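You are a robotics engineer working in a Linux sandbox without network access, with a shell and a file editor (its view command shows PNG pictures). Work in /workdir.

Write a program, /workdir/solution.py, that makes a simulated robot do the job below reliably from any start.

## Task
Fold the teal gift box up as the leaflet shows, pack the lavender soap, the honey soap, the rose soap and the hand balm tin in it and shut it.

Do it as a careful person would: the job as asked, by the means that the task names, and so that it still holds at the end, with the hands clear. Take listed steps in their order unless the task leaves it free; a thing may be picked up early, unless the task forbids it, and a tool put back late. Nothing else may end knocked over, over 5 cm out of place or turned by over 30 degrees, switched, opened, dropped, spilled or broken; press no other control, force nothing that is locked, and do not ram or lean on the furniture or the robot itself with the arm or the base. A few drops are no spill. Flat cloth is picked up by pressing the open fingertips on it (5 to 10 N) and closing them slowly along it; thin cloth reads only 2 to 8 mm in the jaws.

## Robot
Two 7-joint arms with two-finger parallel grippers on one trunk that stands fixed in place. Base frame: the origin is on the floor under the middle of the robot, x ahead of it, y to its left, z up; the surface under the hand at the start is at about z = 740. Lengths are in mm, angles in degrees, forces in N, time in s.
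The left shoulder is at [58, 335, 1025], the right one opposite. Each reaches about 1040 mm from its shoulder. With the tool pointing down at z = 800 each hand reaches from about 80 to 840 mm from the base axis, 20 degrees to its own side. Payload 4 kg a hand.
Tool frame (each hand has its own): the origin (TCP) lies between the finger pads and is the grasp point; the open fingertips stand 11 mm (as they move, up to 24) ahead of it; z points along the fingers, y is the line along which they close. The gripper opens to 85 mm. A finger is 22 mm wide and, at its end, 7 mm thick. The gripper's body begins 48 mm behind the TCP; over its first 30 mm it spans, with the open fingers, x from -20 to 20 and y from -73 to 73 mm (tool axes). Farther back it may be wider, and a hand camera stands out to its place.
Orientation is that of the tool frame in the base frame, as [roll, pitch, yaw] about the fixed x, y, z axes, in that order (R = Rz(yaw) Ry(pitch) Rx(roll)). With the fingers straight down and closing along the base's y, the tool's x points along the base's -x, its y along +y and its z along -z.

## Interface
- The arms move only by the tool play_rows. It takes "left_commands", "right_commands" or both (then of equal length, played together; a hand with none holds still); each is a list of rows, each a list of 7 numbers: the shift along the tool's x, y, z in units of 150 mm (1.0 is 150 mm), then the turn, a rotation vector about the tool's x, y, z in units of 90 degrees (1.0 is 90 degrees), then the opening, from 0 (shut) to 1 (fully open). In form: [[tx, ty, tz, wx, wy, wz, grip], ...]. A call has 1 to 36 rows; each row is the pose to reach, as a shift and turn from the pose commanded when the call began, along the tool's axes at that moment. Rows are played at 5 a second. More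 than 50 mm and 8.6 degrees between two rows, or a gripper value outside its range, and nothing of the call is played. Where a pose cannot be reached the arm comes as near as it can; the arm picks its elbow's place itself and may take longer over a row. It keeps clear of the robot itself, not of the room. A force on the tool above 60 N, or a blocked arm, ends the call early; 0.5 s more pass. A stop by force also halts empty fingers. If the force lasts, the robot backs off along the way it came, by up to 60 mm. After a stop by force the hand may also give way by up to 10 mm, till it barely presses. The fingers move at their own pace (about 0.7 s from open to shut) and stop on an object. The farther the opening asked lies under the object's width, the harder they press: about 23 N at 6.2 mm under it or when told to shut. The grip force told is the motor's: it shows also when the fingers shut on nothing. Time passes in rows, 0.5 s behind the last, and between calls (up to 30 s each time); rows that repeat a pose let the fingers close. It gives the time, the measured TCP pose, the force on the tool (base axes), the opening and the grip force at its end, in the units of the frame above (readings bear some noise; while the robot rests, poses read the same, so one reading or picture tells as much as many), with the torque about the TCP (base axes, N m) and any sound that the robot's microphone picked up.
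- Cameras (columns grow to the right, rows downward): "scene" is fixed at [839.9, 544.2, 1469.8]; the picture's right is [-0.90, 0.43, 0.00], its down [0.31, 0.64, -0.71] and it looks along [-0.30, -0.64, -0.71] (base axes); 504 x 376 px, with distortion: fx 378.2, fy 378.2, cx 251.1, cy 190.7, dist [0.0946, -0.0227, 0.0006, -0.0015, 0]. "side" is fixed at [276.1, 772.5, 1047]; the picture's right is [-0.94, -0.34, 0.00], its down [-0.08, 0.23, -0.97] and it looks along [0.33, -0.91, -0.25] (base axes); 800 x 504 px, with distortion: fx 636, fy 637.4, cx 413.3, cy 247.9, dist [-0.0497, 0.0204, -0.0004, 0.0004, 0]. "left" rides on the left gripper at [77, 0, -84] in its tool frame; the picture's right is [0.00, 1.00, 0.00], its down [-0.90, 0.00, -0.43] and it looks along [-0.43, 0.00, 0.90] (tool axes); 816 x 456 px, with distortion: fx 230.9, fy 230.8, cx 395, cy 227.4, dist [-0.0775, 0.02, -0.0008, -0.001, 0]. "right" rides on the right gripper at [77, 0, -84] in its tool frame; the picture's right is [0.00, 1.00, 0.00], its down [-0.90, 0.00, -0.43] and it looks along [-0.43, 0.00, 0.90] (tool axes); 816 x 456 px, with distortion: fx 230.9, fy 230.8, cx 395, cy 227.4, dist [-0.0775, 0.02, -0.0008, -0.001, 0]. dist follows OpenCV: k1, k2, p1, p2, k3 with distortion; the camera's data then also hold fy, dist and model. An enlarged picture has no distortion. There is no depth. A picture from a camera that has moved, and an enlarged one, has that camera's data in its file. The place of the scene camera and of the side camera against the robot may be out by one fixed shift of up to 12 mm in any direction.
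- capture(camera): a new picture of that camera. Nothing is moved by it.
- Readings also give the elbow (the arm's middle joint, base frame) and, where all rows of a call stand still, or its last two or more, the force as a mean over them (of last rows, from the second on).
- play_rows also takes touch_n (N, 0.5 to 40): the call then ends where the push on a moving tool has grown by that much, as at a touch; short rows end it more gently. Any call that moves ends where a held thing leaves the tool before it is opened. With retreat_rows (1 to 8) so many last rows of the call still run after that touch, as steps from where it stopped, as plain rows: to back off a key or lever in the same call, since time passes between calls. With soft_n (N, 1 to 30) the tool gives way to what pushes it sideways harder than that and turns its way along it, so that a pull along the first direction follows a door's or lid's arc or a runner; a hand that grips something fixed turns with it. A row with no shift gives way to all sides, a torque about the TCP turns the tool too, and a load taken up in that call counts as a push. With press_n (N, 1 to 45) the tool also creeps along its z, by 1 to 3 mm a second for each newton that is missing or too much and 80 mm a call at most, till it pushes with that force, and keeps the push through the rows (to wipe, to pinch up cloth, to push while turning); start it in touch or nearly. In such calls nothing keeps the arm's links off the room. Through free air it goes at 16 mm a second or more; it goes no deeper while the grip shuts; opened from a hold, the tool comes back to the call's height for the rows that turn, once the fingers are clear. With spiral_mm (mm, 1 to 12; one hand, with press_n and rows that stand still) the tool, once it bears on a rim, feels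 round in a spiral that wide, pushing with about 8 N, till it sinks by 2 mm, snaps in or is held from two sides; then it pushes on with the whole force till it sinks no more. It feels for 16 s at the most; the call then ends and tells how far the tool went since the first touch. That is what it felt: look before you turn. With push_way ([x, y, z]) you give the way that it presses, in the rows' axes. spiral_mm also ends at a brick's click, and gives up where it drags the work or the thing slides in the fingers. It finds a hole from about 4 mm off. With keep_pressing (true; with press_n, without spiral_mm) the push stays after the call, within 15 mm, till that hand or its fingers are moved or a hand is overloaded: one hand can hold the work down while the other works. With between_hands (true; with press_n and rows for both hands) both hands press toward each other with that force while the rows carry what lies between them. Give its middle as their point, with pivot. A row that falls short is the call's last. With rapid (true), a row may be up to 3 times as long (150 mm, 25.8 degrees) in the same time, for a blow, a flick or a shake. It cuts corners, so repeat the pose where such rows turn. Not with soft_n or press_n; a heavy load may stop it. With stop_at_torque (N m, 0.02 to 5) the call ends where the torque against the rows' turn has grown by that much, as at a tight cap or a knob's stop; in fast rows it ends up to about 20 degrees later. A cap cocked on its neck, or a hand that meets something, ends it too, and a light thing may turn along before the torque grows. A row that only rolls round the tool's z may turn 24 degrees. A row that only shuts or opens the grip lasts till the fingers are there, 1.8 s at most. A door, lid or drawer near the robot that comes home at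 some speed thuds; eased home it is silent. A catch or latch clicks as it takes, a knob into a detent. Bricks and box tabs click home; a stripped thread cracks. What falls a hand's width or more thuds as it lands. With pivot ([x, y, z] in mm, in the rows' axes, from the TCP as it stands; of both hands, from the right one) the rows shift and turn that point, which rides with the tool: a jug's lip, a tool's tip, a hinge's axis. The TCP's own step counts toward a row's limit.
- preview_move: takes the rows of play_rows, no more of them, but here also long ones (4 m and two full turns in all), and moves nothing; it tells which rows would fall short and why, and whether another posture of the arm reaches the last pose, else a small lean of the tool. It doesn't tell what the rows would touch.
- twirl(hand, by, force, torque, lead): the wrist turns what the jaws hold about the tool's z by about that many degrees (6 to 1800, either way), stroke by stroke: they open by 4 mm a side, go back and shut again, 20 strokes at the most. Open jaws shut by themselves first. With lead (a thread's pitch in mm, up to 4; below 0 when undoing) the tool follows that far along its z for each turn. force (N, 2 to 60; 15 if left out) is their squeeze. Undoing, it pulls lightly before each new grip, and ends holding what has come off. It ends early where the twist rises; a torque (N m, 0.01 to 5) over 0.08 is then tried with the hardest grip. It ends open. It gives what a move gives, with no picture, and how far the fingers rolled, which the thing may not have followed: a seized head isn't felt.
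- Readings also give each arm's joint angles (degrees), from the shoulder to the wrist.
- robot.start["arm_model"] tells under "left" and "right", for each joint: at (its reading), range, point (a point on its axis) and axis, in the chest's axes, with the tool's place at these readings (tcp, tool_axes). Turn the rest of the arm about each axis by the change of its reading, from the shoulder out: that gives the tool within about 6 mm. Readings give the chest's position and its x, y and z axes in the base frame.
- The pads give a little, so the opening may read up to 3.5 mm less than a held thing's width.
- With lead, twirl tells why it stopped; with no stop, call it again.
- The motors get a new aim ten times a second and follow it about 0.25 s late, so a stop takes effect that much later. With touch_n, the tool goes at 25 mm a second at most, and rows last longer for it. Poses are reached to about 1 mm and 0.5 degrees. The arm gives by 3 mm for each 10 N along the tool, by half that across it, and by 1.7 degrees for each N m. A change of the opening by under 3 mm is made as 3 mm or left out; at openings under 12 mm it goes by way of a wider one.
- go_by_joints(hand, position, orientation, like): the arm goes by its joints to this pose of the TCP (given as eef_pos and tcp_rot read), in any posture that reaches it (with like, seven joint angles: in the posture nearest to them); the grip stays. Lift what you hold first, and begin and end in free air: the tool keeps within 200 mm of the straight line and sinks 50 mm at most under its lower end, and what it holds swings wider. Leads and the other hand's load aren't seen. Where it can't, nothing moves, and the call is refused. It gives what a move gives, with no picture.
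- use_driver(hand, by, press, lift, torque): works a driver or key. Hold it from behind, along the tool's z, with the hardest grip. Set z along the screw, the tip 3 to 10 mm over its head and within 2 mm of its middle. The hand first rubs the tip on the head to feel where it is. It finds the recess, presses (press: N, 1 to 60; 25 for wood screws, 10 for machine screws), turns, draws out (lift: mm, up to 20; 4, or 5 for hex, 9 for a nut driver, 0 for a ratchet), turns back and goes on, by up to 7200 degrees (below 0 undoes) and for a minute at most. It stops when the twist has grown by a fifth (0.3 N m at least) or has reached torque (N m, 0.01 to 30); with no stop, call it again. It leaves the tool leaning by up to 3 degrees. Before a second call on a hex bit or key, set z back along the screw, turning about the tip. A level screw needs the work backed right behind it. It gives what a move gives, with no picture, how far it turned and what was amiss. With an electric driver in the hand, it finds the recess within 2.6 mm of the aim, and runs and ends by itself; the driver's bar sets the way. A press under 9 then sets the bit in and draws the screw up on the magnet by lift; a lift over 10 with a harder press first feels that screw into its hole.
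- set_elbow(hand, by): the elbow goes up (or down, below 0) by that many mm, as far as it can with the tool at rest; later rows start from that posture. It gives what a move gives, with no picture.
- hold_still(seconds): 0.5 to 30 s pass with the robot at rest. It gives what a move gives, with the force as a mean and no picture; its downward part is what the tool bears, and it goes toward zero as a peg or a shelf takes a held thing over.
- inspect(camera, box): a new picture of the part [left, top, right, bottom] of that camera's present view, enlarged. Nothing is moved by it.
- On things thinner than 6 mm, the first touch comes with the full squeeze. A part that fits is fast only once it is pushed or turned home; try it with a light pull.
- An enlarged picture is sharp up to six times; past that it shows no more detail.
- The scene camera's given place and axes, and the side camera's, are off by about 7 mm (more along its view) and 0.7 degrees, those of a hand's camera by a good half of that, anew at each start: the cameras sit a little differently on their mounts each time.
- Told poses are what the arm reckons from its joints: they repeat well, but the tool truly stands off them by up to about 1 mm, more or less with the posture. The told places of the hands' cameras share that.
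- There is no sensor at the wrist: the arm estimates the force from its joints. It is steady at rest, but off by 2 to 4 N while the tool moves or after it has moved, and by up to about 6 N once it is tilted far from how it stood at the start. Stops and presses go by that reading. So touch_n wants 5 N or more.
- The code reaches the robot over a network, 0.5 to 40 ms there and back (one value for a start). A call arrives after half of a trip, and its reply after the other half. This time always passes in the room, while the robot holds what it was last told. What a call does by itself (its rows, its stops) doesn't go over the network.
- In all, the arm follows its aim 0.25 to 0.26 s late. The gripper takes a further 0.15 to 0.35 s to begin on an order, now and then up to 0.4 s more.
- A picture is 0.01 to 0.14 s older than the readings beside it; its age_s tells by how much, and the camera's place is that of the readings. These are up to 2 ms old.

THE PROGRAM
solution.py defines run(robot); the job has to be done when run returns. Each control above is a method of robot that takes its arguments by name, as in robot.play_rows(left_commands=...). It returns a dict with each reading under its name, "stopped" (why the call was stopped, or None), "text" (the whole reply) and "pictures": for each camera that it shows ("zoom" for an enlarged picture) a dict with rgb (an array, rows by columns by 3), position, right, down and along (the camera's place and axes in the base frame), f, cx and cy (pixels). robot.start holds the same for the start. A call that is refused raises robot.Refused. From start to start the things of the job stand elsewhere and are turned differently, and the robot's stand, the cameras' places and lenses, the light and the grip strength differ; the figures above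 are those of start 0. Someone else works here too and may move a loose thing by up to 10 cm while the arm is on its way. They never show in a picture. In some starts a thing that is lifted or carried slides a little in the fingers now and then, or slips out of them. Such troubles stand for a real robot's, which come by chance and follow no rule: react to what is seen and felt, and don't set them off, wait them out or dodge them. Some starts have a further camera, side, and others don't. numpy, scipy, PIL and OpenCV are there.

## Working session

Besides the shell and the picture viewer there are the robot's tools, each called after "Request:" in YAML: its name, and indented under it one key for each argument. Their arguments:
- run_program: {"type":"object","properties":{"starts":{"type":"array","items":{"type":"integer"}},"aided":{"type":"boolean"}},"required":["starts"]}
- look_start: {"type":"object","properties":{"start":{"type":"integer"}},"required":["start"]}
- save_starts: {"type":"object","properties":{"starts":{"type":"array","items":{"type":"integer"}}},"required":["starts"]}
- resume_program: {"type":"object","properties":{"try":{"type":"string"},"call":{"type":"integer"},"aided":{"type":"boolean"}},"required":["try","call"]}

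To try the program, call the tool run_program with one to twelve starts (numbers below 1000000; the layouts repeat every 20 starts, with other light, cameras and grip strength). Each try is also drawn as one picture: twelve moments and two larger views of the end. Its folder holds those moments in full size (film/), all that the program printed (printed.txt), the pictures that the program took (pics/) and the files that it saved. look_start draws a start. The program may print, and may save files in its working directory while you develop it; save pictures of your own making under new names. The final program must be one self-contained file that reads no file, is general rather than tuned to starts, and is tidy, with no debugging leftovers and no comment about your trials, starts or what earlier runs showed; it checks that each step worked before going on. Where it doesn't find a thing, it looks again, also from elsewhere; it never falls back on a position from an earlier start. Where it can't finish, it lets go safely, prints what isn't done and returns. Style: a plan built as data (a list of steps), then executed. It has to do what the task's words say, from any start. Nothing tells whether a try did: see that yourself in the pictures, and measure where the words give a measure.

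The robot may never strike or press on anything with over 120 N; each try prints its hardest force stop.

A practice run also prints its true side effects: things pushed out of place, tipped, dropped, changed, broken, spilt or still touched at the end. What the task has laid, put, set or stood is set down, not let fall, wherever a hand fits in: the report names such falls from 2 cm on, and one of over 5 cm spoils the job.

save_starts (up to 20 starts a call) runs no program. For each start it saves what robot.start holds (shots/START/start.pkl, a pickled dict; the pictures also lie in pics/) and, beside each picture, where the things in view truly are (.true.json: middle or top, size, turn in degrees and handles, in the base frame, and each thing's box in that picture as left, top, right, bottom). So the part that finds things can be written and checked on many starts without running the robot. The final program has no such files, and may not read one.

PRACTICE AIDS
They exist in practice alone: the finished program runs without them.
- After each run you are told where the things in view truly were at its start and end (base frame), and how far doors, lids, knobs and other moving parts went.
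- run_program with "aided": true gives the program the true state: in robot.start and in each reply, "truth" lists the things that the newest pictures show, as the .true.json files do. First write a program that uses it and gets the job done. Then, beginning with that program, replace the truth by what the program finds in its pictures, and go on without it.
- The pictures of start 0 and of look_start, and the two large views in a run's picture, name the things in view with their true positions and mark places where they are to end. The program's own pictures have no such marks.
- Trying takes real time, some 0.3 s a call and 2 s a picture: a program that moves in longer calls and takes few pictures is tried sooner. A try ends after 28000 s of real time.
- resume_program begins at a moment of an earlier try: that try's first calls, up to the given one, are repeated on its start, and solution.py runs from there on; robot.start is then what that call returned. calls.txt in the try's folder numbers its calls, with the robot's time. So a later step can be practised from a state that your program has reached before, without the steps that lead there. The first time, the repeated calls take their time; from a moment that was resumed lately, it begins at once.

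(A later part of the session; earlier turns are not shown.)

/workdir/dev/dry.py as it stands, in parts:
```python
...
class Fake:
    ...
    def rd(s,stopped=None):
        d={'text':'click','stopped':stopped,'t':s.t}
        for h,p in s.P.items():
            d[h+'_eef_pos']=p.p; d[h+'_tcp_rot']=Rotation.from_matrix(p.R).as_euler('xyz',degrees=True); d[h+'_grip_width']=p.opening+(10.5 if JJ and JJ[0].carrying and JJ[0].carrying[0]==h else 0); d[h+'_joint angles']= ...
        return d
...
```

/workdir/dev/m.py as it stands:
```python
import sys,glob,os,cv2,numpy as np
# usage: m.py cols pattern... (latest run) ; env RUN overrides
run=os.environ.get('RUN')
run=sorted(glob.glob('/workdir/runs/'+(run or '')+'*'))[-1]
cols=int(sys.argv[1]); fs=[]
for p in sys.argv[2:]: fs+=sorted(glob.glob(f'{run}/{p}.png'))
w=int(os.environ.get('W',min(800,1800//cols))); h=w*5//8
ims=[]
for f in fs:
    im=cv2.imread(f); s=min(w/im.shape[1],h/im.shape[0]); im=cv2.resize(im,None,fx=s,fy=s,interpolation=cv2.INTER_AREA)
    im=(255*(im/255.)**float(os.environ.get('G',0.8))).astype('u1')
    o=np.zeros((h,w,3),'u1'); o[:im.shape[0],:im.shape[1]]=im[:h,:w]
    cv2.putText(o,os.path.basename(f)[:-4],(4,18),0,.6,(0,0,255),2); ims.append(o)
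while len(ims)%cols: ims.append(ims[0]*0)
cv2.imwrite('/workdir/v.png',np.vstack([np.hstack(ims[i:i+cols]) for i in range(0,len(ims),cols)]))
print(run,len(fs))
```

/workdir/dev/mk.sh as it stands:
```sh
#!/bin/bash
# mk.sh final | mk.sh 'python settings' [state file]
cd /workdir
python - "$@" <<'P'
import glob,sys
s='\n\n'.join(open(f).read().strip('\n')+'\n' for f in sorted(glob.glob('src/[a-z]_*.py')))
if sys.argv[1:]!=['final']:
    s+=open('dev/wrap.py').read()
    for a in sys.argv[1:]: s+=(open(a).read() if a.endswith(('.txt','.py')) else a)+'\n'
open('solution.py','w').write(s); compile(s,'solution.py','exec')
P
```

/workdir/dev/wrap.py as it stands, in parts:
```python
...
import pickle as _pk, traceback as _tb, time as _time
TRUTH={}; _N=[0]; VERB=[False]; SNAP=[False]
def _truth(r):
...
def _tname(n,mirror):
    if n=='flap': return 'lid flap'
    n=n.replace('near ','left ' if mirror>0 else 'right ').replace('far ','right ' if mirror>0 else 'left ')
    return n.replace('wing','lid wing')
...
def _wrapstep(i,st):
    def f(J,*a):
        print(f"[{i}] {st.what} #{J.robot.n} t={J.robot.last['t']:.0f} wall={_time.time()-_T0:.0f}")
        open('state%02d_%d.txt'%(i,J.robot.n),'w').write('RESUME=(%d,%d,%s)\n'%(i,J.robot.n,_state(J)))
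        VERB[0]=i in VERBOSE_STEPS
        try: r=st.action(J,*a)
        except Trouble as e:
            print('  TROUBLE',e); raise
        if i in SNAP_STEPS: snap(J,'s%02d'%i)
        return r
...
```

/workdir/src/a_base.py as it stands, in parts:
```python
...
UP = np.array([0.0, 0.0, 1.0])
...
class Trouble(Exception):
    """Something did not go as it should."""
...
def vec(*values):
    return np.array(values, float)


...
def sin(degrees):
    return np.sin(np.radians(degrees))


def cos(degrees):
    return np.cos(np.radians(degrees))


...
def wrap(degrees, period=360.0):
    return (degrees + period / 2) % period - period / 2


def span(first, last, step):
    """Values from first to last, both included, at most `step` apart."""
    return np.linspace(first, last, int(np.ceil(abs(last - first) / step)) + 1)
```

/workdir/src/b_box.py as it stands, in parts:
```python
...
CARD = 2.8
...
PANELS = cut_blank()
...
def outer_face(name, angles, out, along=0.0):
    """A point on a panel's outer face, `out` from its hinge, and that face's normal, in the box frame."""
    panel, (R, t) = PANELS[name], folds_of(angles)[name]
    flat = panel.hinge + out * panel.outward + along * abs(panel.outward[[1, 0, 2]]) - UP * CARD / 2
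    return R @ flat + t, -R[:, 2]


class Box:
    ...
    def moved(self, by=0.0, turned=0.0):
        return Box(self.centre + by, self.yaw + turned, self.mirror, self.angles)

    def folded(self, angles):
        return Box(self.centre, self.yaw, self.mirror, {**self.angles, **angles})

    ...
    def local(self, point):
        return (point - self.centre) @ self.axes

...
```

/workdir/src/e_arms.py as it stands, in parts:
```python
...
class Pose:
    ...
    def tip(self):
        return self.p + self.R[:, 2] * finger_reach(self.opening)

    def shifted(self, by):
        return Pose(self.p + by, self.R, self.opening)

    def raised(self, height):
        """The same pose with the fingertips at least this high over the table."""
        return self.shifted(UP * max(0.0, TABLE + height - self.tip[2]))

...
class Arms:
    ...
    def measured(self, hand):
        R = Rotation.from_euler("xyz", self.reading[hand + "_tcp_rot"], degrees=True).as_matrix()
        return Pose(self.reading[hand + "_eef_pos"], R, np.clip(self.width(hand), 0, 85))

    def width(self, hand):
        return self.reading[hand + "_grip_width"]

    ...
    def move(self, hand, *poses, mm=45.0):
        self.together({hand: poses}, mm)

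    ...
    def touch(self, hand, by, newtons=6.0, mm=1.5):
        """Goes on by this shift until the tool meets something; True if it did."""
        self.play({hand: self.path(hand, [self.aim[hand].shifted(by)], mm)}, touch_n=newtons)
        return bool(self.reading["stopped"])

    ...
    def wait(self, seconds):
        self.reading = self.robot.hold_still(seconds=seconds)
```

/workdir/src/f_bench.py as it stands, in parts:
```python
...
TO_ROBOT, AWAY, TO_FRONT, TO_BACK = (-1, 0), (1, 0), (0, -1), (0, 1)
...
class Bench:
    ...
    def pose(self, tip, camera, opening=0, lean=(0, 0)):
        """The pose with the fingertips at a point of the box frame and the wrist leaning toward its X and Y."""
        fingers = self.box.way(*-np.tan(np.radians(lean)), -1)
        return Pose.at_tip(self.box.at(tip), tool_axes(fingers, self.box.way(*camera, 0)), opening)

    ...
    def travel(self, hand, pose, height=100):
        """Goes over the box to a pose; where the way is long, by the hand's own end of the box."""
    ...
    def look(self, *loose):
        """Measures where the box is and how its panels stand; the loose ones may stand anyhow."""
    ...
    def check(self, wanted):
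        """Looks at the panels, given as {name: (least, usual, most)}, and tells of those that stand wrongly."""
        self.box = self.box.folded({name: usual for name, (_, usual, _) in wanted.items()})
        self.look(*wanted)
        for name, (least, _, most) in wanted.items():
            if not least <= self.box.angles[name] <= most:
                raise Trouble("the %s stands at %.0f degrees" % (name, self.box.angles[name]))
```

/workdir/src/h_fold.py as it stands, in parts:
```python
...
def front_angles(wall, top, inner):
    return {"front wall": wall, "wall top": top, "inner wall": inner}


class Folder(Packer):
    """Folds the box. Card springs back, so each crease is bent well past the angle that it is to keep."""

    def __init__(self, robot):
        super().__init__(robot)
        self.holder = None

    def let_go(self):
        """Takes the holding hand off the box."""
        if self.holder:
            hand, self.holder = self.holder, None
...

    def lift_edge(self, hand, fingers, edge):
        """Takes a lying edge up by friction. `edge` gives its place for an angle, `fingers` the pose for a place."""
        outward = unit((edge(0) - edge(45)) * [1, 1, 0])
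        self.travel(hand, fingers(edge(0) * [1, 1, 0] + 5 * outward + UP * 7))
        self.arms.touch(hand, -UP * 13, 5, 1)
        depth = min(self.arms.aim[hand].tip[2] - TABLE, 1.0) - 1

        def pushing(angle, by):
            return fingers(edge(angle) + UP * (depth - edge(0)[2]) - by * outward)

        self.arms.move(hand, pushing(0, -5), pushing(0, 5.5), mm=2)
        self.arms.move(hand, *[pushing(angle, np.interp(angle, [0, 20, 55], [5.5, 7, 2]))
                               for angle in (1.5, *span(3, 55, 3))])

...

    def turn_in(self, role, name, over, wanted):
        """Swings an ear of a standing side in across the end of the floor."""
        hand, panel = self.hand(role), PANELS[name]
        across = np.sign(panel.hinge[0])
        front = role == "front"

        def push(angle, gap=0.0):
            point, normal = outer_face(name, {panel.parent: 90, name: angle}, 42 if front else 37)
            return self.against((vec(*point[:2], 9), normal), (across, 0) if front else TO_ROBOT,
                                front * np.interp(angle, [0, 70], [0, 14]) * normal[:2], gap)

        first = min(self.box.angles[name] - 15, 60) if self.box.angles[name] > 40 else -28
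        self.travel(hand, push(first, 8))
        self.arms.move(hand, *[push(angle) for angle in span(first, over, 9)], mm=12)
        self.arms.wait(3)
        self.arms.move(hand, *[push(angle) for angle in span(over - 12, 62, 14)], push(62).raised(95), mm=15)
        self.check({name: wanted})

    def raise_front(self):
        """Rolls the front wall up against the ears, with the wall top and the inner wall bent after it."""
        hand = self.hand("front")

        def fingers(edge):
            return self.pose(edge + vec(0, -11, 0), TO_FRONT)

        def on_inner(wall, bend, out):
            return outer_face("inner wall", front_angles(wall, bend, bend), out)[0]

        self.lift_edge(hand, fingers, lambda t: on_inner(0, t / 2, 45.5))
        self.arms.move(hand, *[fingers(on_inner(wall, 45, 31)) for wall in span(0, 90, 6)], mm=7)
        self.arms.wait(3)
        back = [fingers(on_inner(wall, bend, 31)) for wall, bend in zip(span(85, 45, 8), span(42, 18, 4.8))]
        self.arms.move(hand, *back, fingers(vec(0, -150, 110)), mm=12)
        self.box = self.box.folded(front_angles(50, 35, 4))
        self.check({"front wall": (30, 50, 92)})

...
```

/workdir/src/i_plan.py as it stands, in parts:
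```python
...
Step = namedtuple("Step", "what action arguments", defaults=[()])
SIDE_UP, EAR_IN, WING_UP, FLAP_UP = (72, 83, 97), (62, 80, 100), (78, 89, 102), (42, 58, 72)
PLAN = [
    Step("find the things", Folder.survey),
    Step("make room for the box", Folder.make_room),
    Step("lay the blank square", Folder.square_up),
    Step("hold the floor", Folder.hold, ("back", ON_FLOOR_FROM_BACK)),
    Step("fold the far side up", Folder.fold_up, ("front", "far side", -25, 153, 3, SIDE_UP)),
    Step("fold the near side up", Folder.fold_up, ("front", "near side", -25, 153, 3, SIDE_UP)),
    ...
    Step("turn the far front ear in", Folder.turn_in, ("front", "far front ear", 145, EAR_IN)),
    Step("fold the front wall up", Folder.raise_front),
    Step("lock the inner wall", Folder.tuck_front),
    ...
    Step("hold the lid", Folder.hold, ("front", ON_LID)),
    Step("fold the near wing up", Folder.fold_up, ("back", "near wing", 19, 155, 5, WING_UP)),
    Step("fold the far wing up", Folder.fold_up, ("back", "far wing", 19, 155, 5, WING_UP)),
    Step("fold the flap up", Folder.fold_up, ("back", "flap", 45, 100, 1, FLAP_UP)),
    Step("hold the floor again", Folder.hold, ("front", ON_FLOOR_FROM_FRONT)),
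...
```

```bash
cd /workdir && python - <<'P'
f='dev/wrap.py'; s=open(f).read()
s=s.replace("TRUTH={}; _N","""_print=print
def print(*a,**k):
    with open('log.txt','a') as f: _print(*a,file=f)
    if str(a[0]).lstrip().startswith(('TROUBLE','Not done','Done')): _print(*a)
TRUTH={}; _N""")
s=s.replace("print('  TROUBLE',e); raise","print('  TROUBLE',i,'#%d'%J.robot.n,e); raise")
open(f,'w').write(s)
P
cat > dev/l.sh <<'E'
#!/bin/bash
# l.sh RUNGLOB FROMSTEP [TOSTEP]: part of the log
for r in /workdir/runs/$1; do echo "== $(basename $r)"; awk -v a=${2:-0} -v b=${3:-99} '/^\[[0-9]+\]/{n=substr($1,2)+0} n>=a&&n<=b' $r/log.txt | cut -c1-${C:-210} | grep -v '^  snap s[0-9]* #[0-9]* at [^=]*$'; done
E
chmod +x dev/l.sh; dev/mk.sh 'SNAP_STEPS=range(4,30)'
```

```text
(no output)
```

Request:
run_program:
  starts: [0,19,3]
  aided: true

```text
start 0: the program ran to its end; ended at 119 s after 63 calls; force stops 0; side effects: gift box is still touched; picture: runs/040_start0/film.png
truly, at the start (base frame, mm): teal gift box middle [562.0, -71.0, 741.0], turned 8.0 degrees; lavender soap middle [534.0, 323.0, 750.0], turned 78.0 degrees; teal gift box inside top [561.0, -69.0, 743.0], turned 8.0 degrees; honey soap middle [711.0, 193.0, 750.0], turned 38.0 degrees; rose soap middle [530.0, -406.0, 750.0], turned -140.0 degrees; hand balm tin middle [633.0, -309.0, 749.0], turned 16.0 degrees; teal gift box lid flap middle [525.0, 184.0, 741.0], turned to 0.0 degrees (shut 90.0, open 0.0); teal gift box lid middle [537.0, 104.0, 741.0], turned to -0.0 degrees (shut 90.0, open 0.0); teal gift box left lid wing middle [423.0, 90.0, 741.0], turned to 0.0 degrees (shut 90.0, open 0.0); teal gift box right lid wing middle [650.0, 123.0, 741.0], turned to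 0.0 degrees (shut 90.0, open 0.0); teal gift box back wall middle [549.0, 19.0, 741.0], turned to -0.0 degrees (shut 90.0, open 0.0); teal gift box left back ear middle [425.0, 1.0, 741.0], turned to 0.0 degrees (shut 90.0, open 0.0); teal gift box left front ear middle [450.0, -180.0, 741.0], turned to -0.0 degrees (shut 90.0, open 0.0); teal gift box right back ear middle [673.0, 36.0, 741.0], turned to 0.0 degrees (shut 90.0, open 0.0); teal gift box inner wall middle [582.0, -214.0, 741.0], turned to -0.0 degrees (shut 90.0, open 0.0); teal gift box wall top middle [578.0, -188.0, 741.0], turned to -0.0 degrees (shut 90.0, open 0.0)
truly, at the end (base frame, mm): teal gift box middle [520.0, -38.0, 741.0], turned 1.0 degrees; lavender soap middle [530.0, 410.0, 750.0], turned -90.0 degrees; teal gift box inside top [520.0, -37.0, 743.0], turned 1.0 degrees; honey soap middle [660.0, 410.0, 750.0], turned -90.0 degrees; rose soap middle [530.0, -406.0, 750.0], turned -140.0 degrees; hand balm tin middle [633.0, -309.0, 749.0], turned 16.0 degrees; teal gift box back wall middle [519.0, 52.0, 741.0], turned to 0.0 degrees (shut 90.0, open 0.0); teal gift box right side middle [645.0, -36.0, 747.0], turned to 13.2 degrees (shut 90.0, open 0.0); teal gift box right front ear middle [647.0, -129.0, 747.0], turned to 0.0 degrees (shut 90.0, open 0.0); teal gift box lid middle [517.0, 138.0, 742.0], turned to -0.0 degrees (shut 90.0, open 0.0); teal gift box right back ear middle [644.0, 54.0, 747.0], turned to 0.0 degrees (shut 90.0, open 0.0); teal gift box left side middle [395.0, -40.0, 742.0], turned to 0.0 degrees (shut 90.0, open 0.0); teal gift box left back ear middle [393.0, 50.0, 742.0], turned to 0.0 degrees (shut 90.0, open 0.0); teal gift box front wall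 middle [522.0, -129.0, 742.0], turned to 0.0 degrees (shut 90.0, open 0.0); teal gift box wall top middle [522.0, -157.0, 742.0], turned to -0.0 degrees (shut 90.0, open 0.0); teal gift box left lid wing middle [403.0, 139.0, 742.0], turned to 0.0 degrees (shut 90.0, open 0.0)
truly, parts that move: teal gift box lid flap turns from 90 (shut) to 0 (open) degrees: 0 at the start, 0 to 0 on the way, -0 at the end; teal gift box lid turns from 90 (shut) to 0 (open) degrees: -0 at the start, -0 to -0 on the way, -0 at the end; teal gift box left lid wing turns from 90 (shut) to 0 (open) degrees: 0 at the start, 0 to 0 on the way, 0 at the end; teal gift box right lid wing turns from 90 (shut) to 0 (open) degrees: 0 at the start, 0 to 0 on the way, 0 at the end; teal gift box back wall turns from 90 (shut) to 0 (open) degrees: -0 at the start, -0 to -0 on the way, 0 at the end; teal gift box left back ear turns from 90 (shut) to 0 (open) degrees: 0 at the start, 0 to 0 on the way, 0 at the end; teal gift box left front ear turns from 90 (shut) to 0 (open) degrees: -0 at the start, -0 to -0 on the way, 0 at the end; teal gift box right back ear turns from 90 (shut) to 0 (open) degrees: 0 at the start, 0 to 0 on the way, 0 at the end
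  TROUBLE 4 #62 the far side stands at 14 degrees

start 19: the program ran to its end; ended at 150 s after 87 calls; force stops 0; side effects: gift box is still touched; picture: runs/040_start19/film.png
truly, at the start (base frame, mm): teal gift box middle [503.0, 40.0, 741.0], turned -100.0 degrees; lavender soap middle [729.0, 345.0, 750.0], turned -58.0 degrees; teal gift box inside top [504.0, 40.0, 743.0], turned -100.0 degrees; honey soap middle [642.0, 313.0, 750.0], turned 173.0 degrees; rose soap middle [557.0, -161.0, 750.0], turned -67.0 degrees; hand balm tin middle [607.0, -330.0, 749.0], turned -123.0 degrees; teal gift box left side middle [525.0, 164.0, 741.0], turned to 0.0 degrees (shut 90.0, open 0.0); teal gift box left front ear middle [434.0, 180.0, 741.0], turned to -0.0 degrees (shut 90.0, open 0.0); teal gift box left back ear middle [614.0, 148.0, 741.0], turned to 0.0 degrees (shut 90.0, open 0.0); teal gift box right side middle [480.0, -83.0, 741.0], turned to 0.0 degrees (shut 90.0, open 0.0); teal gift box right front ear middle [390.0, -67.0, 741.0], turned to -0.0 degrees (shut 90.0, open 0.0); teal gift box right back ear middle [569.0, -99.0, 741.0], turned to 0.0 degrees (shut 90.0, open 0.0); teal gift box front wall middle [413.0, 56.0, 741.0], turned to -0.0 degrees (shut 90.0, open 0.0); teal gift box left lid wing middle [699.0, 122.0, 741.0], turned to 0.0 degrees (shut 90.0, open 0.0); teal gift box wall top middle [386.0, 61.0, 741.0], turned to -0.0 degrees (shut 90.0, open 0.0); teal gift box inner wall middle [360.0, 66.0, 741.0], turned to -0.0 degrees (shut 90.0, open 0.0)
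truly, at the end (base frame, mm): teal gift box middle [511.0, 31.0, 741.0], turned -178.0 degrees; lavender soap middle [729.0, 345.0, 750.0], turned -58.0 degrees; teal gift box inside top [511.0, 30.0, 743.0], turned -178.0 degrees; honey soap middle [642.0, 313.0, 750.0], turned 173.0 degrees; rose soap middle [541.0, -411.0, 750.0], turned 90.0 degrees; hand balm tin middle [651.0, -410.0, 749.0], turned -48.0 degrees; teal gift box back wall middle [514.0, -59.0, 741.0], turned to 0.0 degrees (shut 90.0, open 0.0); teal gift box left side middle [637.0, 35.0, 742.0], turned to 0.0 degrees (shut 90.0, open 0.0); teal gift box lid middle [517.0, -145.0, 742.0], turned to -0.0 degrees (shut 90.0, open 0.0); teal gift box left front ear middle [633.0, 128.0, 742.0], turned to 0.0 degrees (shut 90.0, open 0.0); teal gift box left back ear middle [639.0, -55.0, 742.0], turned to 0.0 degrees (shut 90.0, open 0.0); teal gift box right back ear middle [388.0, -63.0, 742.0], turned to 0.0 degrees (shut 90.0, open 0.0); teal gift box right side middle [385.0, 27.0, 742.0], turned to 0.0 degrees (shut 90.0, open 0.0); teal gift box front wall middle [508.0, 122.0, 742.0], turned to 0.0 degrees (shut 90.0, open 0.0); teal gift box wall top middle [507.0, 149.0, 742.0], turned to -0.0 degrees (shut 90.0, open 0.0); teal gift box left lid wing middle [631.0, -144.0, 742.0], turned to 0.0 degrees (shut 90.0, open 0.0)
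truly, parts that move: teal gift box left side turns from 90 (shut) to 0 (open) degrees: 0 at the start, 0 to 0.7 on the way, 0 at the end; teal gift box left front ear turns from 90 (shut) to 0 (open) degrees: -0 at the start, -0 to -0 on the way, 0 at the end; teal gift box left back ear turns from 90 (shut) to 0 (open) degrees: 0 at the start, 0 to 0 on the way, 0 at the end; teal gift box right side turns from 90 (shut) to 0 (open) degrees: 0 at the start, 0 to 0 on the way, 0 at the end; teal gift box right front ear turns from 90 (shut) to 0 (open) degrees: -0 at the start, -0 to -0 on the way, 0 at the end; teal gift box right back ear turns from 90 (shut) to 0 (open) degrees: 0 at the start, 0 to 0 on the way, 0 at the end; teal gift box front wall turns from 90 (shut) to 0 (open) degrees: -0 at the start, -0.1 to 0.1 on the way, 0 at the end; teal gift box left lid wing turns from 90 (shut) to 0 (open) degrees: 0 at the start, 0 to 0 on the way, 0 at the end
  TROUBLE 4 #86 the far side stands at -0 degrees

start 3: the program ran to its end; ended at 143 s after 75 calls; force stops 0; side effects: gift box is still touched; picture: runs/040_start3/film.png
truly, at the start (base frame, mm): teal gift box middle [383.0, 221.0, 741.0], turned -158.0 degrees; lavender soap middle [601.0, 455.0, 750.0], turned 30.0 degrees; teal gift box inside top [383.0, 219.0, 743.0], turned -158.0 degrees; honey soap middle [317.0, 418.0, 750.0], turned 149.0 degrees; rose soap middle [695.0, -134.0, 750.0], turned 6.0 degrees; hand balm tin middle [486.0, -169.0, 749.0], turned 22.0 degrees; teal gift box left front ear middle [464.0, 354.0, 741.0], turned to -0.0 degrees (shut 90.0, open 0.0); teal gift box left side middle [499.0, 269.0, 741.0], turned to 0.0 degrees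 (shut 90.0, open 0.0); teal gift box wall top middle [338.0, 330.0, 741.0], turned to 0.0 degrees (shut 90.0, open 0.0); teal gift box inner wall middle [328.0, 355.0, 741.0], turned to 0.0 degrees (shut 90.0, open 0.0); teal gift box front wall middle [348.0, 305.0, 741.0], turned to -0.0 degrees (shut 90.0, open 0.0); teal gift box right lid wing middle [344.0, 12.0, 741.0], turned to 0.0 degrees (shut 90.0, open 0.0); teal gift box left back ear middle [533.0, 185.0, 741.0], turned to 0.0 degrees (shut 90.0, open 0.0); teal gift box lid middle [449.0, 58.0, 741.0], turned to 0.0 degrees (shut 90.0, open 0.0); teal gift box lid flap middle [480.0, -17.0, 741.0], turned to 0.0 degrees (shut 90.0, open 0.0); teal gift box right back ear middle [301.0, 90.0, 741.0], turned to 0.0 degrees (shut 90.0, open 0.0)
truly, at the end (base frame, mm): teal gift box middle [441.0, 40.0, 741.0], turned -178.0 degrees; lavender soap middle [601.0, 455.0, 750.0], turned 30.0 degrees; teal gift box inside top [441.0, 38.0, 743.0], turned -178.0 degrees; honey soap middle [400.0, 470.0, 750.0], turned 89.0 degrees; rose soap middle [695.0, -134.0, 750.0], turned 6.0 degrees; hand balm tin middle [489.0, -410.0, 749.0], turned 97.0 degrees; teal gift box back wall middle [444.0, -51.0, 742.0], turned to 0.0 degrees (shut 90.0, open 0.0); teal gift box left side middle [567.0, 44.0, 741.0], turned to 0.0 degrees (shut 90.0, open 0.0); teal gift box lid middle [446.0, -137.0, 742.0], turned to -0.0 degrees (shut 90.0, open 0.0); teal gift box left back ear middle [569.0, -47.0, 742.0], turned to 0.3 degrees (shut 90.0, open 0.0); teal gift box left front ear middle [563.0, 136.0, 742.0], turned to 0.0 degrees (shut 90.0, open 0.0); teal gift box right back ear middle [318.0, -55.0, 742.0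], turned to 0.1 degrees (shut 90.0, open 0.0); teal gift box right side middle [315.0, 36.0, 742.0], turned to 0.0 degrees (shut 90.0, open 0.0); teal gift box front wall middle [438.0, 130.0, 742.0], turned to 0.1 degrees (shut 90.0, open 0.0); teal gift box wall top middle [437.0, 158.0, 742.0], turned to -0.0 degrees (shut 90.0, open 0.0); teal gift box left lid wing middle [561.0, -136.0, 742.0], turned to 0.0 degrees (shut 90.0, open 0.0)
truly, parts that move: teal gift box left front ear turns from 90 (shut) to 0 (open) degrees: -0 at the start, -0 to -0 on the way, 0 at the end; teal gift box left side turns from 90 (shut) to 0 (open) degrees: 0 at the start, 0 to 0.7 on the way, 0 at the end; teal gift box wall top turns from 90 (shut) to 0 (open) degrees: 0 at the start, 0 to 0.1 on the way, -0 at the end; teal gift box inner wall turns from 90 (shut) to 0 (open) degrees: 0 at the start, 0 to 0 on the way, 0 at the end; teal gift box front wall turns from 90 (shut) to 0 (open) degrees: -0 at the start, -0 to 0.1 on the way, 0.1 at the end; teal gift box right lid wing turns from 90 (shut) to 0 (open) degrees: 0 at the start, 0 to 0 on the way, 0 at the end; teal gift box left back ear turns from 90 (shut) to 0 (open) degrees: 0 at the start, 0 to 0.3 on the way, 0.3 at the end; teal gift box lid turns from 90 (shut) to 0 (open) degrees: 0 at the start, 0 to 0 on the way, -0 at the end
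  TROUBLE 4 #74 the far side stands at -1 degrees
```

```bash
cd /workdir && RUN=039 python dev/m.py 2 'z*' && ls runs/040_start3/state04* && tail -14 runs/040_start3/calls.txt
```

```text
/workdir/runs/039_start3 2
runs/040_start3/state04_64.txt
62 114.6 s play_rows
63 114.6 s capture
64 114.6 s capture
65 120.7 s play_rows
66 121.4 s play_rows
67 124.2 s play_rows
68 126.1 s play_rows
69 130.6 s play_rows
70 135.6 s play_rows
71 139.1 s hold_still
72 142.2 s play_rows
73 142.2 s capture
74 142.3 s capture
75 142.5 s inspect
```

View /workdir/v.png

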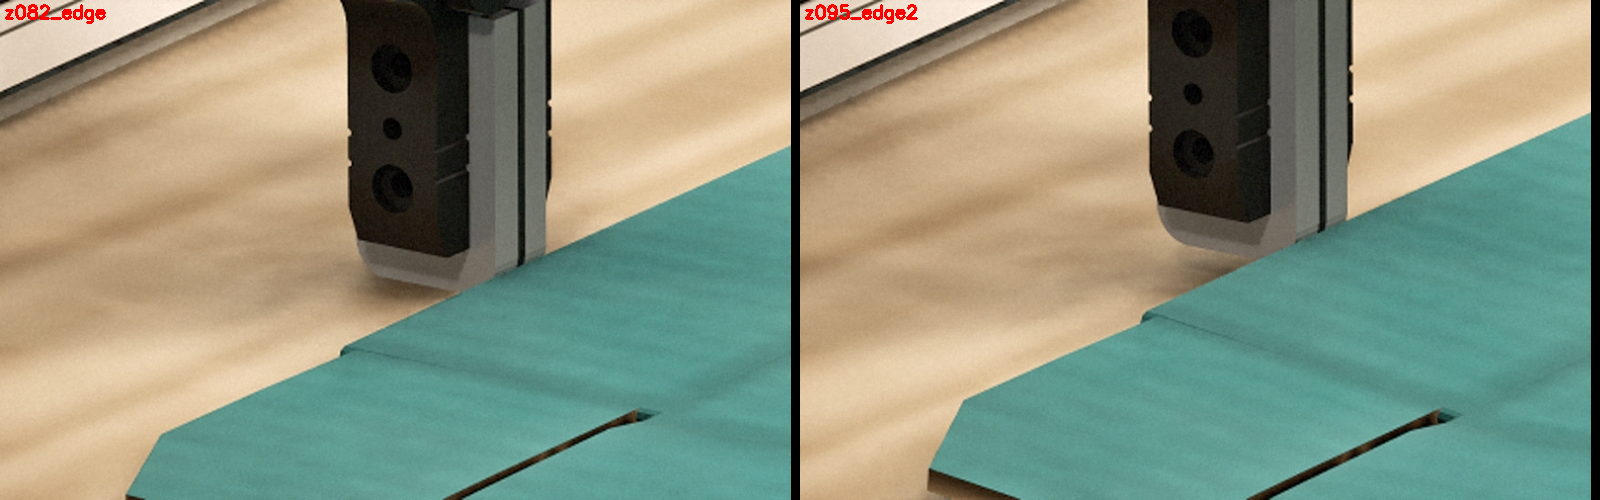

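```bash
cd /workdir && cat > dev/x1.py <<'E'
def _exp(J,*a):
    hand=J.hand('front'); A=J.arms
    name='far side'
    panel=PANELS[name]; hinge=panel.hinge*[1,1,0]+vec(0,-25,0); o=panel.outward
    edge=lambda t: hinge+48*(cos(t)*o+sin(t)*UP)
    def f1(e): return J.pose(e+11*o,o[:2])
    def f2(e,op=60,ln=5): return J.pose(e-op/2*(o*cos(ln)-UP*sin(ln)),TO_FRONT,op,ln*o[:2])
    for fingers in (f1,f2):
      def rd():
        m=A.measured(hand); p=J.box.local(m.tip)-J.box.local(fingers(edge(0)).tip); f=J.robot.last[hand+'_wrist_force']
        return 'x%.1f z%.1f F%.0f,%.0f'%(p[0],p[2]-z0,f[0],f[2])
      J.travel(hand,fingers(edge(0)+5*o+UP*7))
      A.touch(hand,-UP*14,5,1); z0=A.measured(hand).tip[2]-fingers(edge(0)).tip[2]
      print(fingers.__name__,'z0',z0)
      for z,push in ((1.2,4),(0.6,4),(0,4),(-1,4),(-1,6),(-2,6)):
        J.travel(hand,fingers(edge(0)+5*o+UP*7),20)
        P=lambda t,by: fingers(edge(t)+UP*(z0+z)-by*o)
        A.move(hand,P(0,-5),P(0,push),mm=2); r1=rd()
        A.move(hand,*[P(t,push) for t in (1.5,3,6,9,12)]); r2=rd()
        J.robot.capture(camera=hand); ang=TRUTH[_tname(name,J.box.mirror)]['now']
        print(z,push,'|',r1,'|',r2,'|',ang)
        if ang>3: A.move(hand,*[P(t,push) for t in (9,6,3,0,-1)],P(0,-5),mm=3)
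        A.move(hand,A.aim[hand].shifted(UP*20)); 
        J.robot.capture(camera=hand); t=TRUTH['teal gift box']; J.box=J.box.moved(vec(*(vec(*t['centre'][:2])-J.box.centre[:2]),0),wrap(t['yaw']-J.box.yaw))
        if TRUTH[_tname(name,J.box.mirror)]['now']>.5: print('   left at',TRUTH[_tname(name,J.box.mirror)]['now'])
PLAN[4]=PLAN[4]._replace(action=_exp)
E
dev/mk.sh 'LAST_STEP=4' runs/040_start3/state04_64.txt dev/x1.py
```

```text
(no output)
```

Request:
resume_program:
  try: "040_start3"
  call: 64
  aided: true

```text
start 3: the program ran to its end; ended at 214 s after 84 calls; force stops 0; side effects: gift box is still touched; picture: runs/041_start3/film.png
truly, at the start (base frame, mm): teal gift box middle [383.0, 221.0, 741.0], turned -158.0 degrees; lavender soap middle [601.0, 455.0, 750.0], turned 30.0 degrees; teal gift box inside top [383.0, 219.0, 743.0], turned -158.0 degrees; honey soap middle [317.0, 418.0, 750.0], turned 149.0 degrees; rose soap middle [695.0, -134.0, 750.0], turned 6.0 degrees; hand balm tin middle [486.0, -169.0, 749.0], turned 22.0 degrees; teal gift box left front ear middle [464.0, 354.0, 741.0], turned to -0.0 degrees (shut 90.0, open 0.0); teal gift box left side middle [499.0, 269.0, 741.0], turned to 0.0 degrees (shut 90.0, open 0.0); teal gift box wall top middle [338.0, 330.0, 741.0], turned to 0.0 degrees (shut 90.0, open 0.0); teal gift box inner wall middle [328.0, 355.0, 741.0], turned to 0.0 degrees (shut 90.0, open 0.0); teal gift box front wall middle [348.0, 305.0, 741.0], turned to -0.0 degrees (shut 90.0, open 0.0); teal gift box right lid wing middle [344.0, 12.0, 741.0], turned to 0.0 degrees (shut 90.0, open 0.0); teal gift box left back ear middle [533.0, 185.0, 741.0], turned to 0.0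 degrees (shut 90.0, open 0.0); teal gift box lid middle [449.0, 58.0, 741.0], turned to 0.0 degrees (shut 90.0, open 0.0); teal gift box lid flap middle [480.0, -17.0, 741.0], turned to 0.0 degrees (shut 90.0, open 0.0); teal gift box right back ear middle [301.0, 90.0, 741.0], turned to 0.0 degrees (shut 90.0, open 0.0)
truly, at the end (base frame, mm): teal gift box middle [441.0, 41.0, 741.0], turned -178.0 degrees; lavender soap middle [601.0, 455.0, 750.0], turned 30.0 degrees; teal gift box inside top [441.0, 39.0, 743.0], turned -178.0 degrees; honey soap middle [400.0, 470.0, 750.0], turned 89.0 degrees; rose soap middle [695.0, -134.0, 750.0], turned 6.0 degrees; hand balm tin middle [489.0, -410.0, 749.0], turned 97.0 degrees; teal gift box left side middle [567.0, 46.0, 742.0], turned to 0.1 degrees (shut 90.0, open 0.0); teal gift box back wall middle [445.0, -50.0, 742.0], turned to 0.0 degrees (shut 90.0, open 0.0); teal gift box left front ear middle [563.0, 139.0, 742.0], turned to 0.0 degrees (shut 90.0, open 0.0); teal gift box left back ear middle [570.0, -44.0, 742.0], turned to 0.3 degrees (shut 90.0, open 0.0); teal gift box lid middle [448.0, -135.0, 742.0], turned to -0.0 degrees (shut 90.0, open 0.0); teal gift box right back ear middle [320.0, -54.0, 742.0], turned to 0.1 degrees (shut 90.0, open 0.0); teal gift box right side middle [316.0, 36.0, 742.0], turned to 0.0 degrees (shut 90.0, open 0.0); teal gift box front wall middle [437.0, 132.0, 742.0], turned to 0.0 degrees (shut 90.0, open 0.0); teal gift box wall top middle [436.0, 159.0, 742.0], turned to -0.0 degrees (shut 90.0, open 0.0); teal gift box left lid wing middle [563.0, -133.0, 742.0], turned to 0.0 degrees (shut 90.0, open 0.0)
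truly, parts that move: teal gift box left front ear turns from 90 (shut) to 0 (open) degrees: -0 at the start, -0 to -0 on the way, 0 at the end; teal gift box left side turns from 90 (shut) to 0 (open) degrees: 0 at the start, 0 to 11.7 on the way, 0.1 at the end; teal gift box wall top turns from 90 (shut) to 0 (open) degrees: 0 at the start, 0 to 0.1 on the way, -0 at the end; teal gift box inner wall turns from 90 (shut) to 0 (open) degrees: 0 at the start, 0 to 0 on the way, 0 at the end; teal gift box front wall turns from 90 (shut) to 0 (open) degrees: -0 at the start, -0 to 0.1 on the way, 0 at the end; teal gift box right lid wing turns from 90 (shut) to 0 (open) degrees: 0 at the start, 0 to 0 on the way, 0 at the end; teal gift box left back ear turns from 90 (shut) to 0 (open) degrees: 0 at the start, 0 to 0.3 on the way, 0.3 at the end; teal gift box lid turns from 90 (shut) to 0 (open) degrees: 0 at the start, 0 to 0 on the way, -0 at the end
```

```bash
cd /workdir && cat $(ls -d runs/* | tail -1)/log.txt
```

```text
[4] fold the far side up #64 t=115 wall=87
f1 z0 7.37173407969749e-05
1.2 4 | x-0.3 z2.6 F7,-1 | x-5.0 z10.7 F2,-0 | 0.5
0.6 4 | x-0.2 z1.6 F6,-0 | x-4.8 z10.2 F1,-2 | 0.5
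0 4 | x-0.2 z2.2 F6,-1 | x-5.6 z9.9 F1,-0 | 0.1
-1 4 | x-0.3 z0.6 F8,1 | x-4.7 z8.3 F0,-1 | 0.0
-1 6 | x-0.1 z1.5 F10,0 | x-7.2 z9.7 F0,1 | 0.0
-2 6 | x-0.4 z0.0 F8,0 | x-6.2 z9.3 F-1,0 | 0.0
f2 z0 0.23293774086857866
1.2 4 | x-3.2 z2.7 F3,2 | x-5.1 z11.6 F0,-1 | 0.0
0.6 4 | x-3.6 z2.7 F2,2 | x-5.8 z11.3 F1,-0 | 0.0
0 4 | x-2.5 z1.8 F2,3 | x-4.4 z10.6 F0,-0 | 0.0
-1 4 | x-1.0 z-0.5 F6,0 | x-2.1 z8.7 F7,-3 | 10.8
-1 6 | x-1.2 z-0.2 F9,0 | x-2.6 z9.3 F7,-2 | 11.7
-2 6 | x-1.2 z-0.6 F5,1 | x-2.3 z8.2 F7,-3 | 10.3
```

```bash
cd /workdir && python - <<'P'
f='/workdir/src/h_fold.py'; s=open(f).read()
a=s.index('    def lift_edge'); b=s.index('    def turn_in')
s=s[:a]+'''    def lifted(self, name):
        """The angle between a panel and the table."""
        return sum(self.box.angles[own] for own in (front_angles(0, 0, 0) if name == "inner wall" else [name]))

    def lift(self, role, name, along, camera):
        """Lifts a lying panel by the friction of one finger's pad on its edge, so that fingers can get behind it."""
        hand, outward, first = self.hand(role), PANELS[name].outward, max(self.lifted(name), 0)

        def pad(angle, push, height):
            edge = free_edge(name, along, angle) - push * outward
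            edge[2] += height - free_edge(name, along, first)[2]
            return self.pose(edge - 30 * (outward * cos(5) - UP * sin(5)), camera, 60, 5 * outward[:2])

        if first < 20:
            self.travel(hand, pad(first, -6, 7))
            self.arms.touch(hand, -UP * 13, 5, 1)
            low = min(self.arms.aim[hand].tip[2] - pad(first, 0, 0).tip[2], 1.0) - 1.7
            self.arms.move(hand, pad(first, -6, low), pad(first, 6, low), mm=2)
            self.arms.move(hand, *[pad(angle, np.interp(angle, [25, 60], [6.5, 2]), low)
                                   for angle in span(first + 1.5, 60, 3)])
            self.arms.wait(1)
            self.arms.move(hand, pad(60, -8, low), pad(45, -12, 12), pad(45, -12, 12).raised(100), mm=15)
            self.box = self.box.folded(bent(name, 28))
            self.look(name)
        if self.lifted(name) < 14:
            raise Trouble("the %s slipped off the finger" % name)

    def get_behind(self, hand, name, along):
        """Puts the shut fingers behind a lifted panel and raises it to 55 degrees."""
        outward, first = PANELS[name].outward, self.lifted(name)

        def behind(angle, gap):
            return self.pose(free_edge(name, along, angle) + (11 + gap) * outward - UP * 11, outward[:2]).raised(3)

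        self.travel(hand, behind(first, 10))
        self.arms.move(hand, *[behind(angle, -3) for angle in span(first, max(first, 55), 4)], mm=5)

    def fold_up(self, role, name, along, over, dwell, wanted):
        """Stands a lifted panel up and bends it over to the angle `over`."""
        hand, panel, length = self.hand(role), PANELS[name], length_of(name)
        hinge = panel.hinge * [1, 1, 0] + along * abs(panel.outward[[1, 0, 2]])
        height = length * sin(55)

        def at(out, z):
            return self.pose(hinge + (out + 11) * panel.outward + UP * z, panel.outward[:2])

        self.get_behind(hand, name, along)
        if over < 120:
            sweep = [at(CARD / 2 + height / np.tan(np.radians(over)), height)]
        else:
            low = CARD - 0.2 + length * sin(over)
            sweep = [at(-0.6 * length, low), at(length * cos(over) - 7, low)]
        self.arms.move(hand, at(CARD / 2, height), *sweep, mm=4)
        self.arms.wait(dwell)
        self.arms.move(hand, self.arms.aim[hand].shifted(UP * 12), at(-5, length + 12), at(25, length + 45), mm=10)
        self.check({name: wanted})

'''+s[b:]
s=s.replace('''        self.lift_edge(hand, fingers, lambda t: on_inner(0, t / 2, 45.5))
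''','''        self.get_behind(hand, "inner wall", 0)
''')
s=s.replace('''

class Folder(Packer):''','''

def bent(name, angle):
    """The angles of the creases when a panel is lifted by its edge; the inner wall hangs on two."""
    return front_angles(0, angle / 2, angle / 2) if name == "inner wall" else {name: angle}


def length_of(name):
    panel = PANELS[name]
    return 45.5 if name == "inner wall" else ((panel.outline - panel.hinge[:2]) @ panel.outward[:2]).max()


def free_edge(name, along, angle):
    return outer_face(name, bent(name, angle), length_of(name), along)[0]


class Folder(Packer):''')
open(f,'w').write(s)
f='/workdir/src/i_plan.py'; s=open(f).read()
s=s.replace('''    Step("fold the far side up"''','''    Step("lift the near side", Folder.lift, ("front", "near side", -25, TO_FRONT)),
    Step("lift the far side", Folder.lift, ("front", "far side", -25, TO_FRONT)),
    Step("fold the far side up"''')
s=s.replace('''    Step("fold the front wall up"''','''    Step("lift the inner wall", Folder.lift, ("front", "inner wall", 0, AWAY)),
    Step("fold the front wall up"''')
s=s.replace('''    Step("fold the near wing up", Folder.fold_up, ("back", "near wing", 19, 155, 5, WING_UP)),
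    Step("fold the far wing up", Folder.fold_up, ("back", "far wing", 19, 155, 5, WING_UP)),
''','''    Step("lift the near wing", Folder.lift, ("back", "near wing", 19, TO_BACK)),
    Step("lift the far wing", Folder.lift, ("back", "far wing", 19, TO_BACK)),
    Step("fold the far wing up", Folder.fold_up, ("back", "far wing", 19, 155, 5, WING_UP)),
    Step("fold the near wing up", Folder.fold_up, ("back", "near wing", 19, 155, 5, WING_UP)),
    Step("lift the flap", Folder.lift, ("back", "flap", 55, AWAY)),
''')
open(f,'w').write(s)
P
python dev/dry.py | cut -c1-100 | sed -n '2,19p'; dev/mk.sh 'SNAP_STEPS=range(4,40)' runs/040_start3/state04_64.txt
```

```text
 4 lift the near side     338-414   -0..270 20s | 404-493   -0..270 20s | 426-520    0..270 21s
 5 lift the far side      375-596  270..270 15s | 431-674  270..270 15s | 452-701  270..270 16s
 6 fold the far side up   506-607  180..270 17s | 582-685  180..270 17s | 608-712  180..270 17s
 7 fold the near side up  342-583   -0..180 19s | 398-661   -0..180 19s | 420-687    0..180 19s
 8 turn the near front ea 287-420   -1..  1 12s | 364-498   -1..  1 12s | 391-525   -1..  1 12s
 9 turn the far front ear 319-561    1..181 17s | 393-642    1..181 17s | 419-670    1..181 17s
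10 lift the inner wall    379-500  179..180 14s | 464-584  179..180 14s | 492-612  179..180 14s
11 fold the front wall up 378-452  180..270 17s | 463-525  180..270 17s | 491-551  180..270 17s
12 lock the inner wall    392-448   -0..270 29s | 474-522   -0..270 29s | 503-547    0..270 30s
13 hold the front wall    366-416   -0..270 20s | 453-495   -0..270 20s | 482-522   -0..270 21s
14 turn the far back ear  400-587    0..  0 14s | 481-665    0..  0 14s | 509-691   -0.. -0 14s
15 turn the near back ear 336-528    0..  0 14s | 412-603    0..  0 14s | 438-629   -0.. -0 14s
16 hold the lid           367-458    0..270 16s | 452-530    0..270 16s | 479-555   -0..270 17s
17 lift the near wing     274-400    0..270 21s | 348-481    0..270 21s | 374-509   -0..270 20s
18 lift the far wing      309-541  270..270 15s | 377-625  270..270 15s | 402-653  270..270 15s
19 fold the far wing up   455-554  180..270 18s | 539-637  180..270 18s | 567-666  180..270 18s
20 fold the near wing up  267-535   -0..180 21s | 339-618   -0..180 21s | 365-646   -0..180 21s
21 lift the flap          315-440   -0..180 18s | 383-524   -0..180 18s | 408-553   -0..180 18s
```

Request:
resume_program:
  try: "040_start3"
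  call: 64
  aided: true

```text
start 3: the program ran to its end; ended at 138 s after 12 calls; force stops 0; side effects: gift box is still touched; picture: runs/042_start3/film.png
truly, at the start (base frame, mm): teal gift box middle [383.0, 221.0, 741.0], turned -158.0 degrees; lavender soap middle [601.0, 455.0, 750.0], turned 30.0 degrees; teal gift box inside top [383.0, 219.0, 743.0], turned -158.0 degrees; honey soap middle [317.0, 418.0, 750.0], turned 149.0 degrees; rose soap middle [695.0, -134.0, 750.0], turned 6.0 degrees; hand balm tin middle [486.0, -169.0, 749.0], turned 22.0 degrees; teal gift box left front ear middle [464.0, 354.0, 741.0], turned to -0.0 degrees (shut 90.0, open 0.0); teal gift box left side middle [499.0, 269.0, 741.0], turned to 0.0 degrees (shut 90.0, open 0.0); teal gift box wall top middle [338.0, 330.0, 741.0], turned to 0.0 degrees (shut 90.0, open 0.0); teal gift box inner wall middle [328.0, 355.0, 741.0], turned to 0.0 degrees (shut 90.0, open 0.0); teal gift box front wall middle [348.0, 305.0, 741.0], turned to -0.0 degrees (shut 90.0, open 0.0); teal gift box right lid wing middle [344.0, 12.0, 741.0], turned to 0.0 degrees (shut 90.0, open 0.0); teal gift box left back ear middle [533.0, 185.0, 741.0], turned to 0.0 degrees (shut 90.0, open 0.0); teal gift box lid middle [449.0, 58.0, 741.0], turned to 0.0 degrees (shut 90.0, open 0.0); teal gift box lid flap middle [480.0, -17.0, 741.0], turned to 0.0 degrees (shut 90.0, open 0.0); teal gift box right back ear middle [301.0, 90.0, 741.0], turned to 0.0 degrees (shut 90.0, open 0.0)
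truly, at the end (base frame, mm): teal gift box middle [442.0, 40.0, 741.0], turned -179.0 degrees; lavender soap middle [601.0, 455.0, 750.0], turned 30.0 degrees; teal gift box inside top [442.0, 38.0, 743.0], turned -179.0 degrees; honey soap middle [400.0, 470.0, 750.0], turned 89.0 degrees; rose soap middle [695.0, -134.0, 750.0], turned 6.0 degrees; hand balm tin middle [489.0, -410.0, 749.0], turned 97.0 degrees; teal gift box back wall middle [444.0, -51.0, 742.0], turned to 0.1 degrees (shut 90.0, open 0.0); teal gift box right side middle [317.0, 37.0, 744.0], turned to 5.3 degrees (shut 90.0, open 0.0); teal gift box lid middle [447.0, -136.0, 742.0], turned to -0.1 degrees (shut 90.0, open 0.0); teal gift box right front ear middle [315.0, 129.0, 744.0], turned to 0.0 degrees (shut 90.0, open 0.0); teal gift box left back ear middle [570.0, -47.0, 742.0], turned to 0.3 degrees (shut 90.0, open 0.0); teal gift box left side middle [568.0, 43.0, 742.0], turned to 0.0 degrees (shut 90.0, open 0.0); teal gift box right back ear middle [319.0, -54.0, 744.0], turned to 0.1 degrees (shut 90.0, open 0.0); teal gift box front wall middle [440.0, 131.0, 742.0], turned to 0.0 degrees (shut 90.0, open 0.0); teal gift box wall top middle [439.0, 158.0, 742.0], turned to -0.0 degrees (shut 90.0, open 0.0); teal gift box left lid wing middle [561.0, -136.0, 742.0], turned to 0.0 degrees (shut 90.0, open 0.0)
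truly, parts that move: teal gift box left front ear turns from 90 (shut) to 0 (open) degrees: -0 at the start, -0 to -0 on the way, -0 at the end; teal gift box left side turns from 90 (shut) to 0 (open) degrees: 0 at the start, 0 to 0 on the way, 0 at the end; teal gift box wall top turns from 90 (shut) to 0 (open) degrees: 0 at the start, 0 to 0 on the way, -0 at the end; teal gift box inner wall turns from 90 (shut) to 0 (open) degrees: 0 at the start, 0 to 0 on the way, 0 at the end; teal gift box front wall turns from 90 (shut) to 0 (open) degrees: -0 at the start, -0 to 0.1 on the way, 0 at the end; teal gift box right lid wing turns from 90 (shut) to 0 (open) degrees: 0 at the start, 0 to 0 on the way, 0 at the end; teal gift box left back ear turns from 90 (shut) to 0 (open) degrees: 0 at the start, 0 to 0.3 on the way, 0.3 at the end; teal gift box lid turns from 90 (shut) to 0 (open) degrees: 0 at the start, -0.1 to 0 on the way, -0.1 at the end
  TROUBLE 4 #74 the near side slipped off the finger
```

```bash
cd /workdir && dev/l.sh '042*'
```

```text
== 042_start3
[4] lift the near side #64 t=115 wall=0
  look #74 at [441.0 39.0] 181.4 err [-0.6 -1.2] 0.4 ns=5/5
  TROUBLE 4 #74 the near side slipped off the finger
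  snap fail #76 at [441.0 39.0] 181.4 err [-0.6 -1.2] 0.4
```

```bash
cd /workdir && cat > dev/x1.py <<'E'
def _exp(J,*a):
    hand=J.hand('front'); A=J.arms; along=-25
    for name,push,grp in (('near side',9,2),('far side',6.5,1)):
        outward=PANELS[name].outward
        def pad(angle, push, height):
            edge = free_edge(name, along, angle) - push * outward; edge[2] += height
            return J.pose(edge - 30 * (outward * cos(5) - UP * sin(5)), TO_FRONT, 60, 5 * outward[:2])
        def rd(t):
            J.robot.capture(camera=hand); ang=TRUTH[_tname(name,J.box.mirror)]['now']
            p=J.box.local(A.measured(hand).tip)-J.box.local(pad(ang,0,0).tip); f=vec(*J.robot.last[hand+'_wrist_force'])-f0
            print('%s: ang %.1f out %.1f up %.1f N %.1f T %.1f w %.1f box %.0f'%(t,ang,p@outward,p[2],f[0]*outward[0],-f[2],A.width(hand),TRUTH['teal gift box']['centre'][0]))
        J.travel(hand,pad(0,-6,7)); f0=vec(*J.robot.last[hand+'_wrist_force'])
        A.touch(hand,-UP*13,5,1); rd('touch')
        low = min(A.aim[hand].tip[2] - pad(0, 0, 0).tip[2], 1.0) - 1.7
        A.move(hand, pad(0, -6, low), pad(0, push, low), mm=2); rd('in')
        for t in np.arange(3,40,3*grp):
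            A.move(hand,*[pad(t+3*k,push,low) for k in range(grp)]); rd(t+3*(grp-1))
        A.move(hand,pad(40,-10,low),pad(40,-10,low).raised(100),mm=15); rd('free')
PLAN[4]=PLAN[4]._replace(action=_exp)
E
dev/mk.sh 'LAST_STEP=4' runs/040_start3/state04_64.txt dev/x1.py
```

```text
(no output)
```

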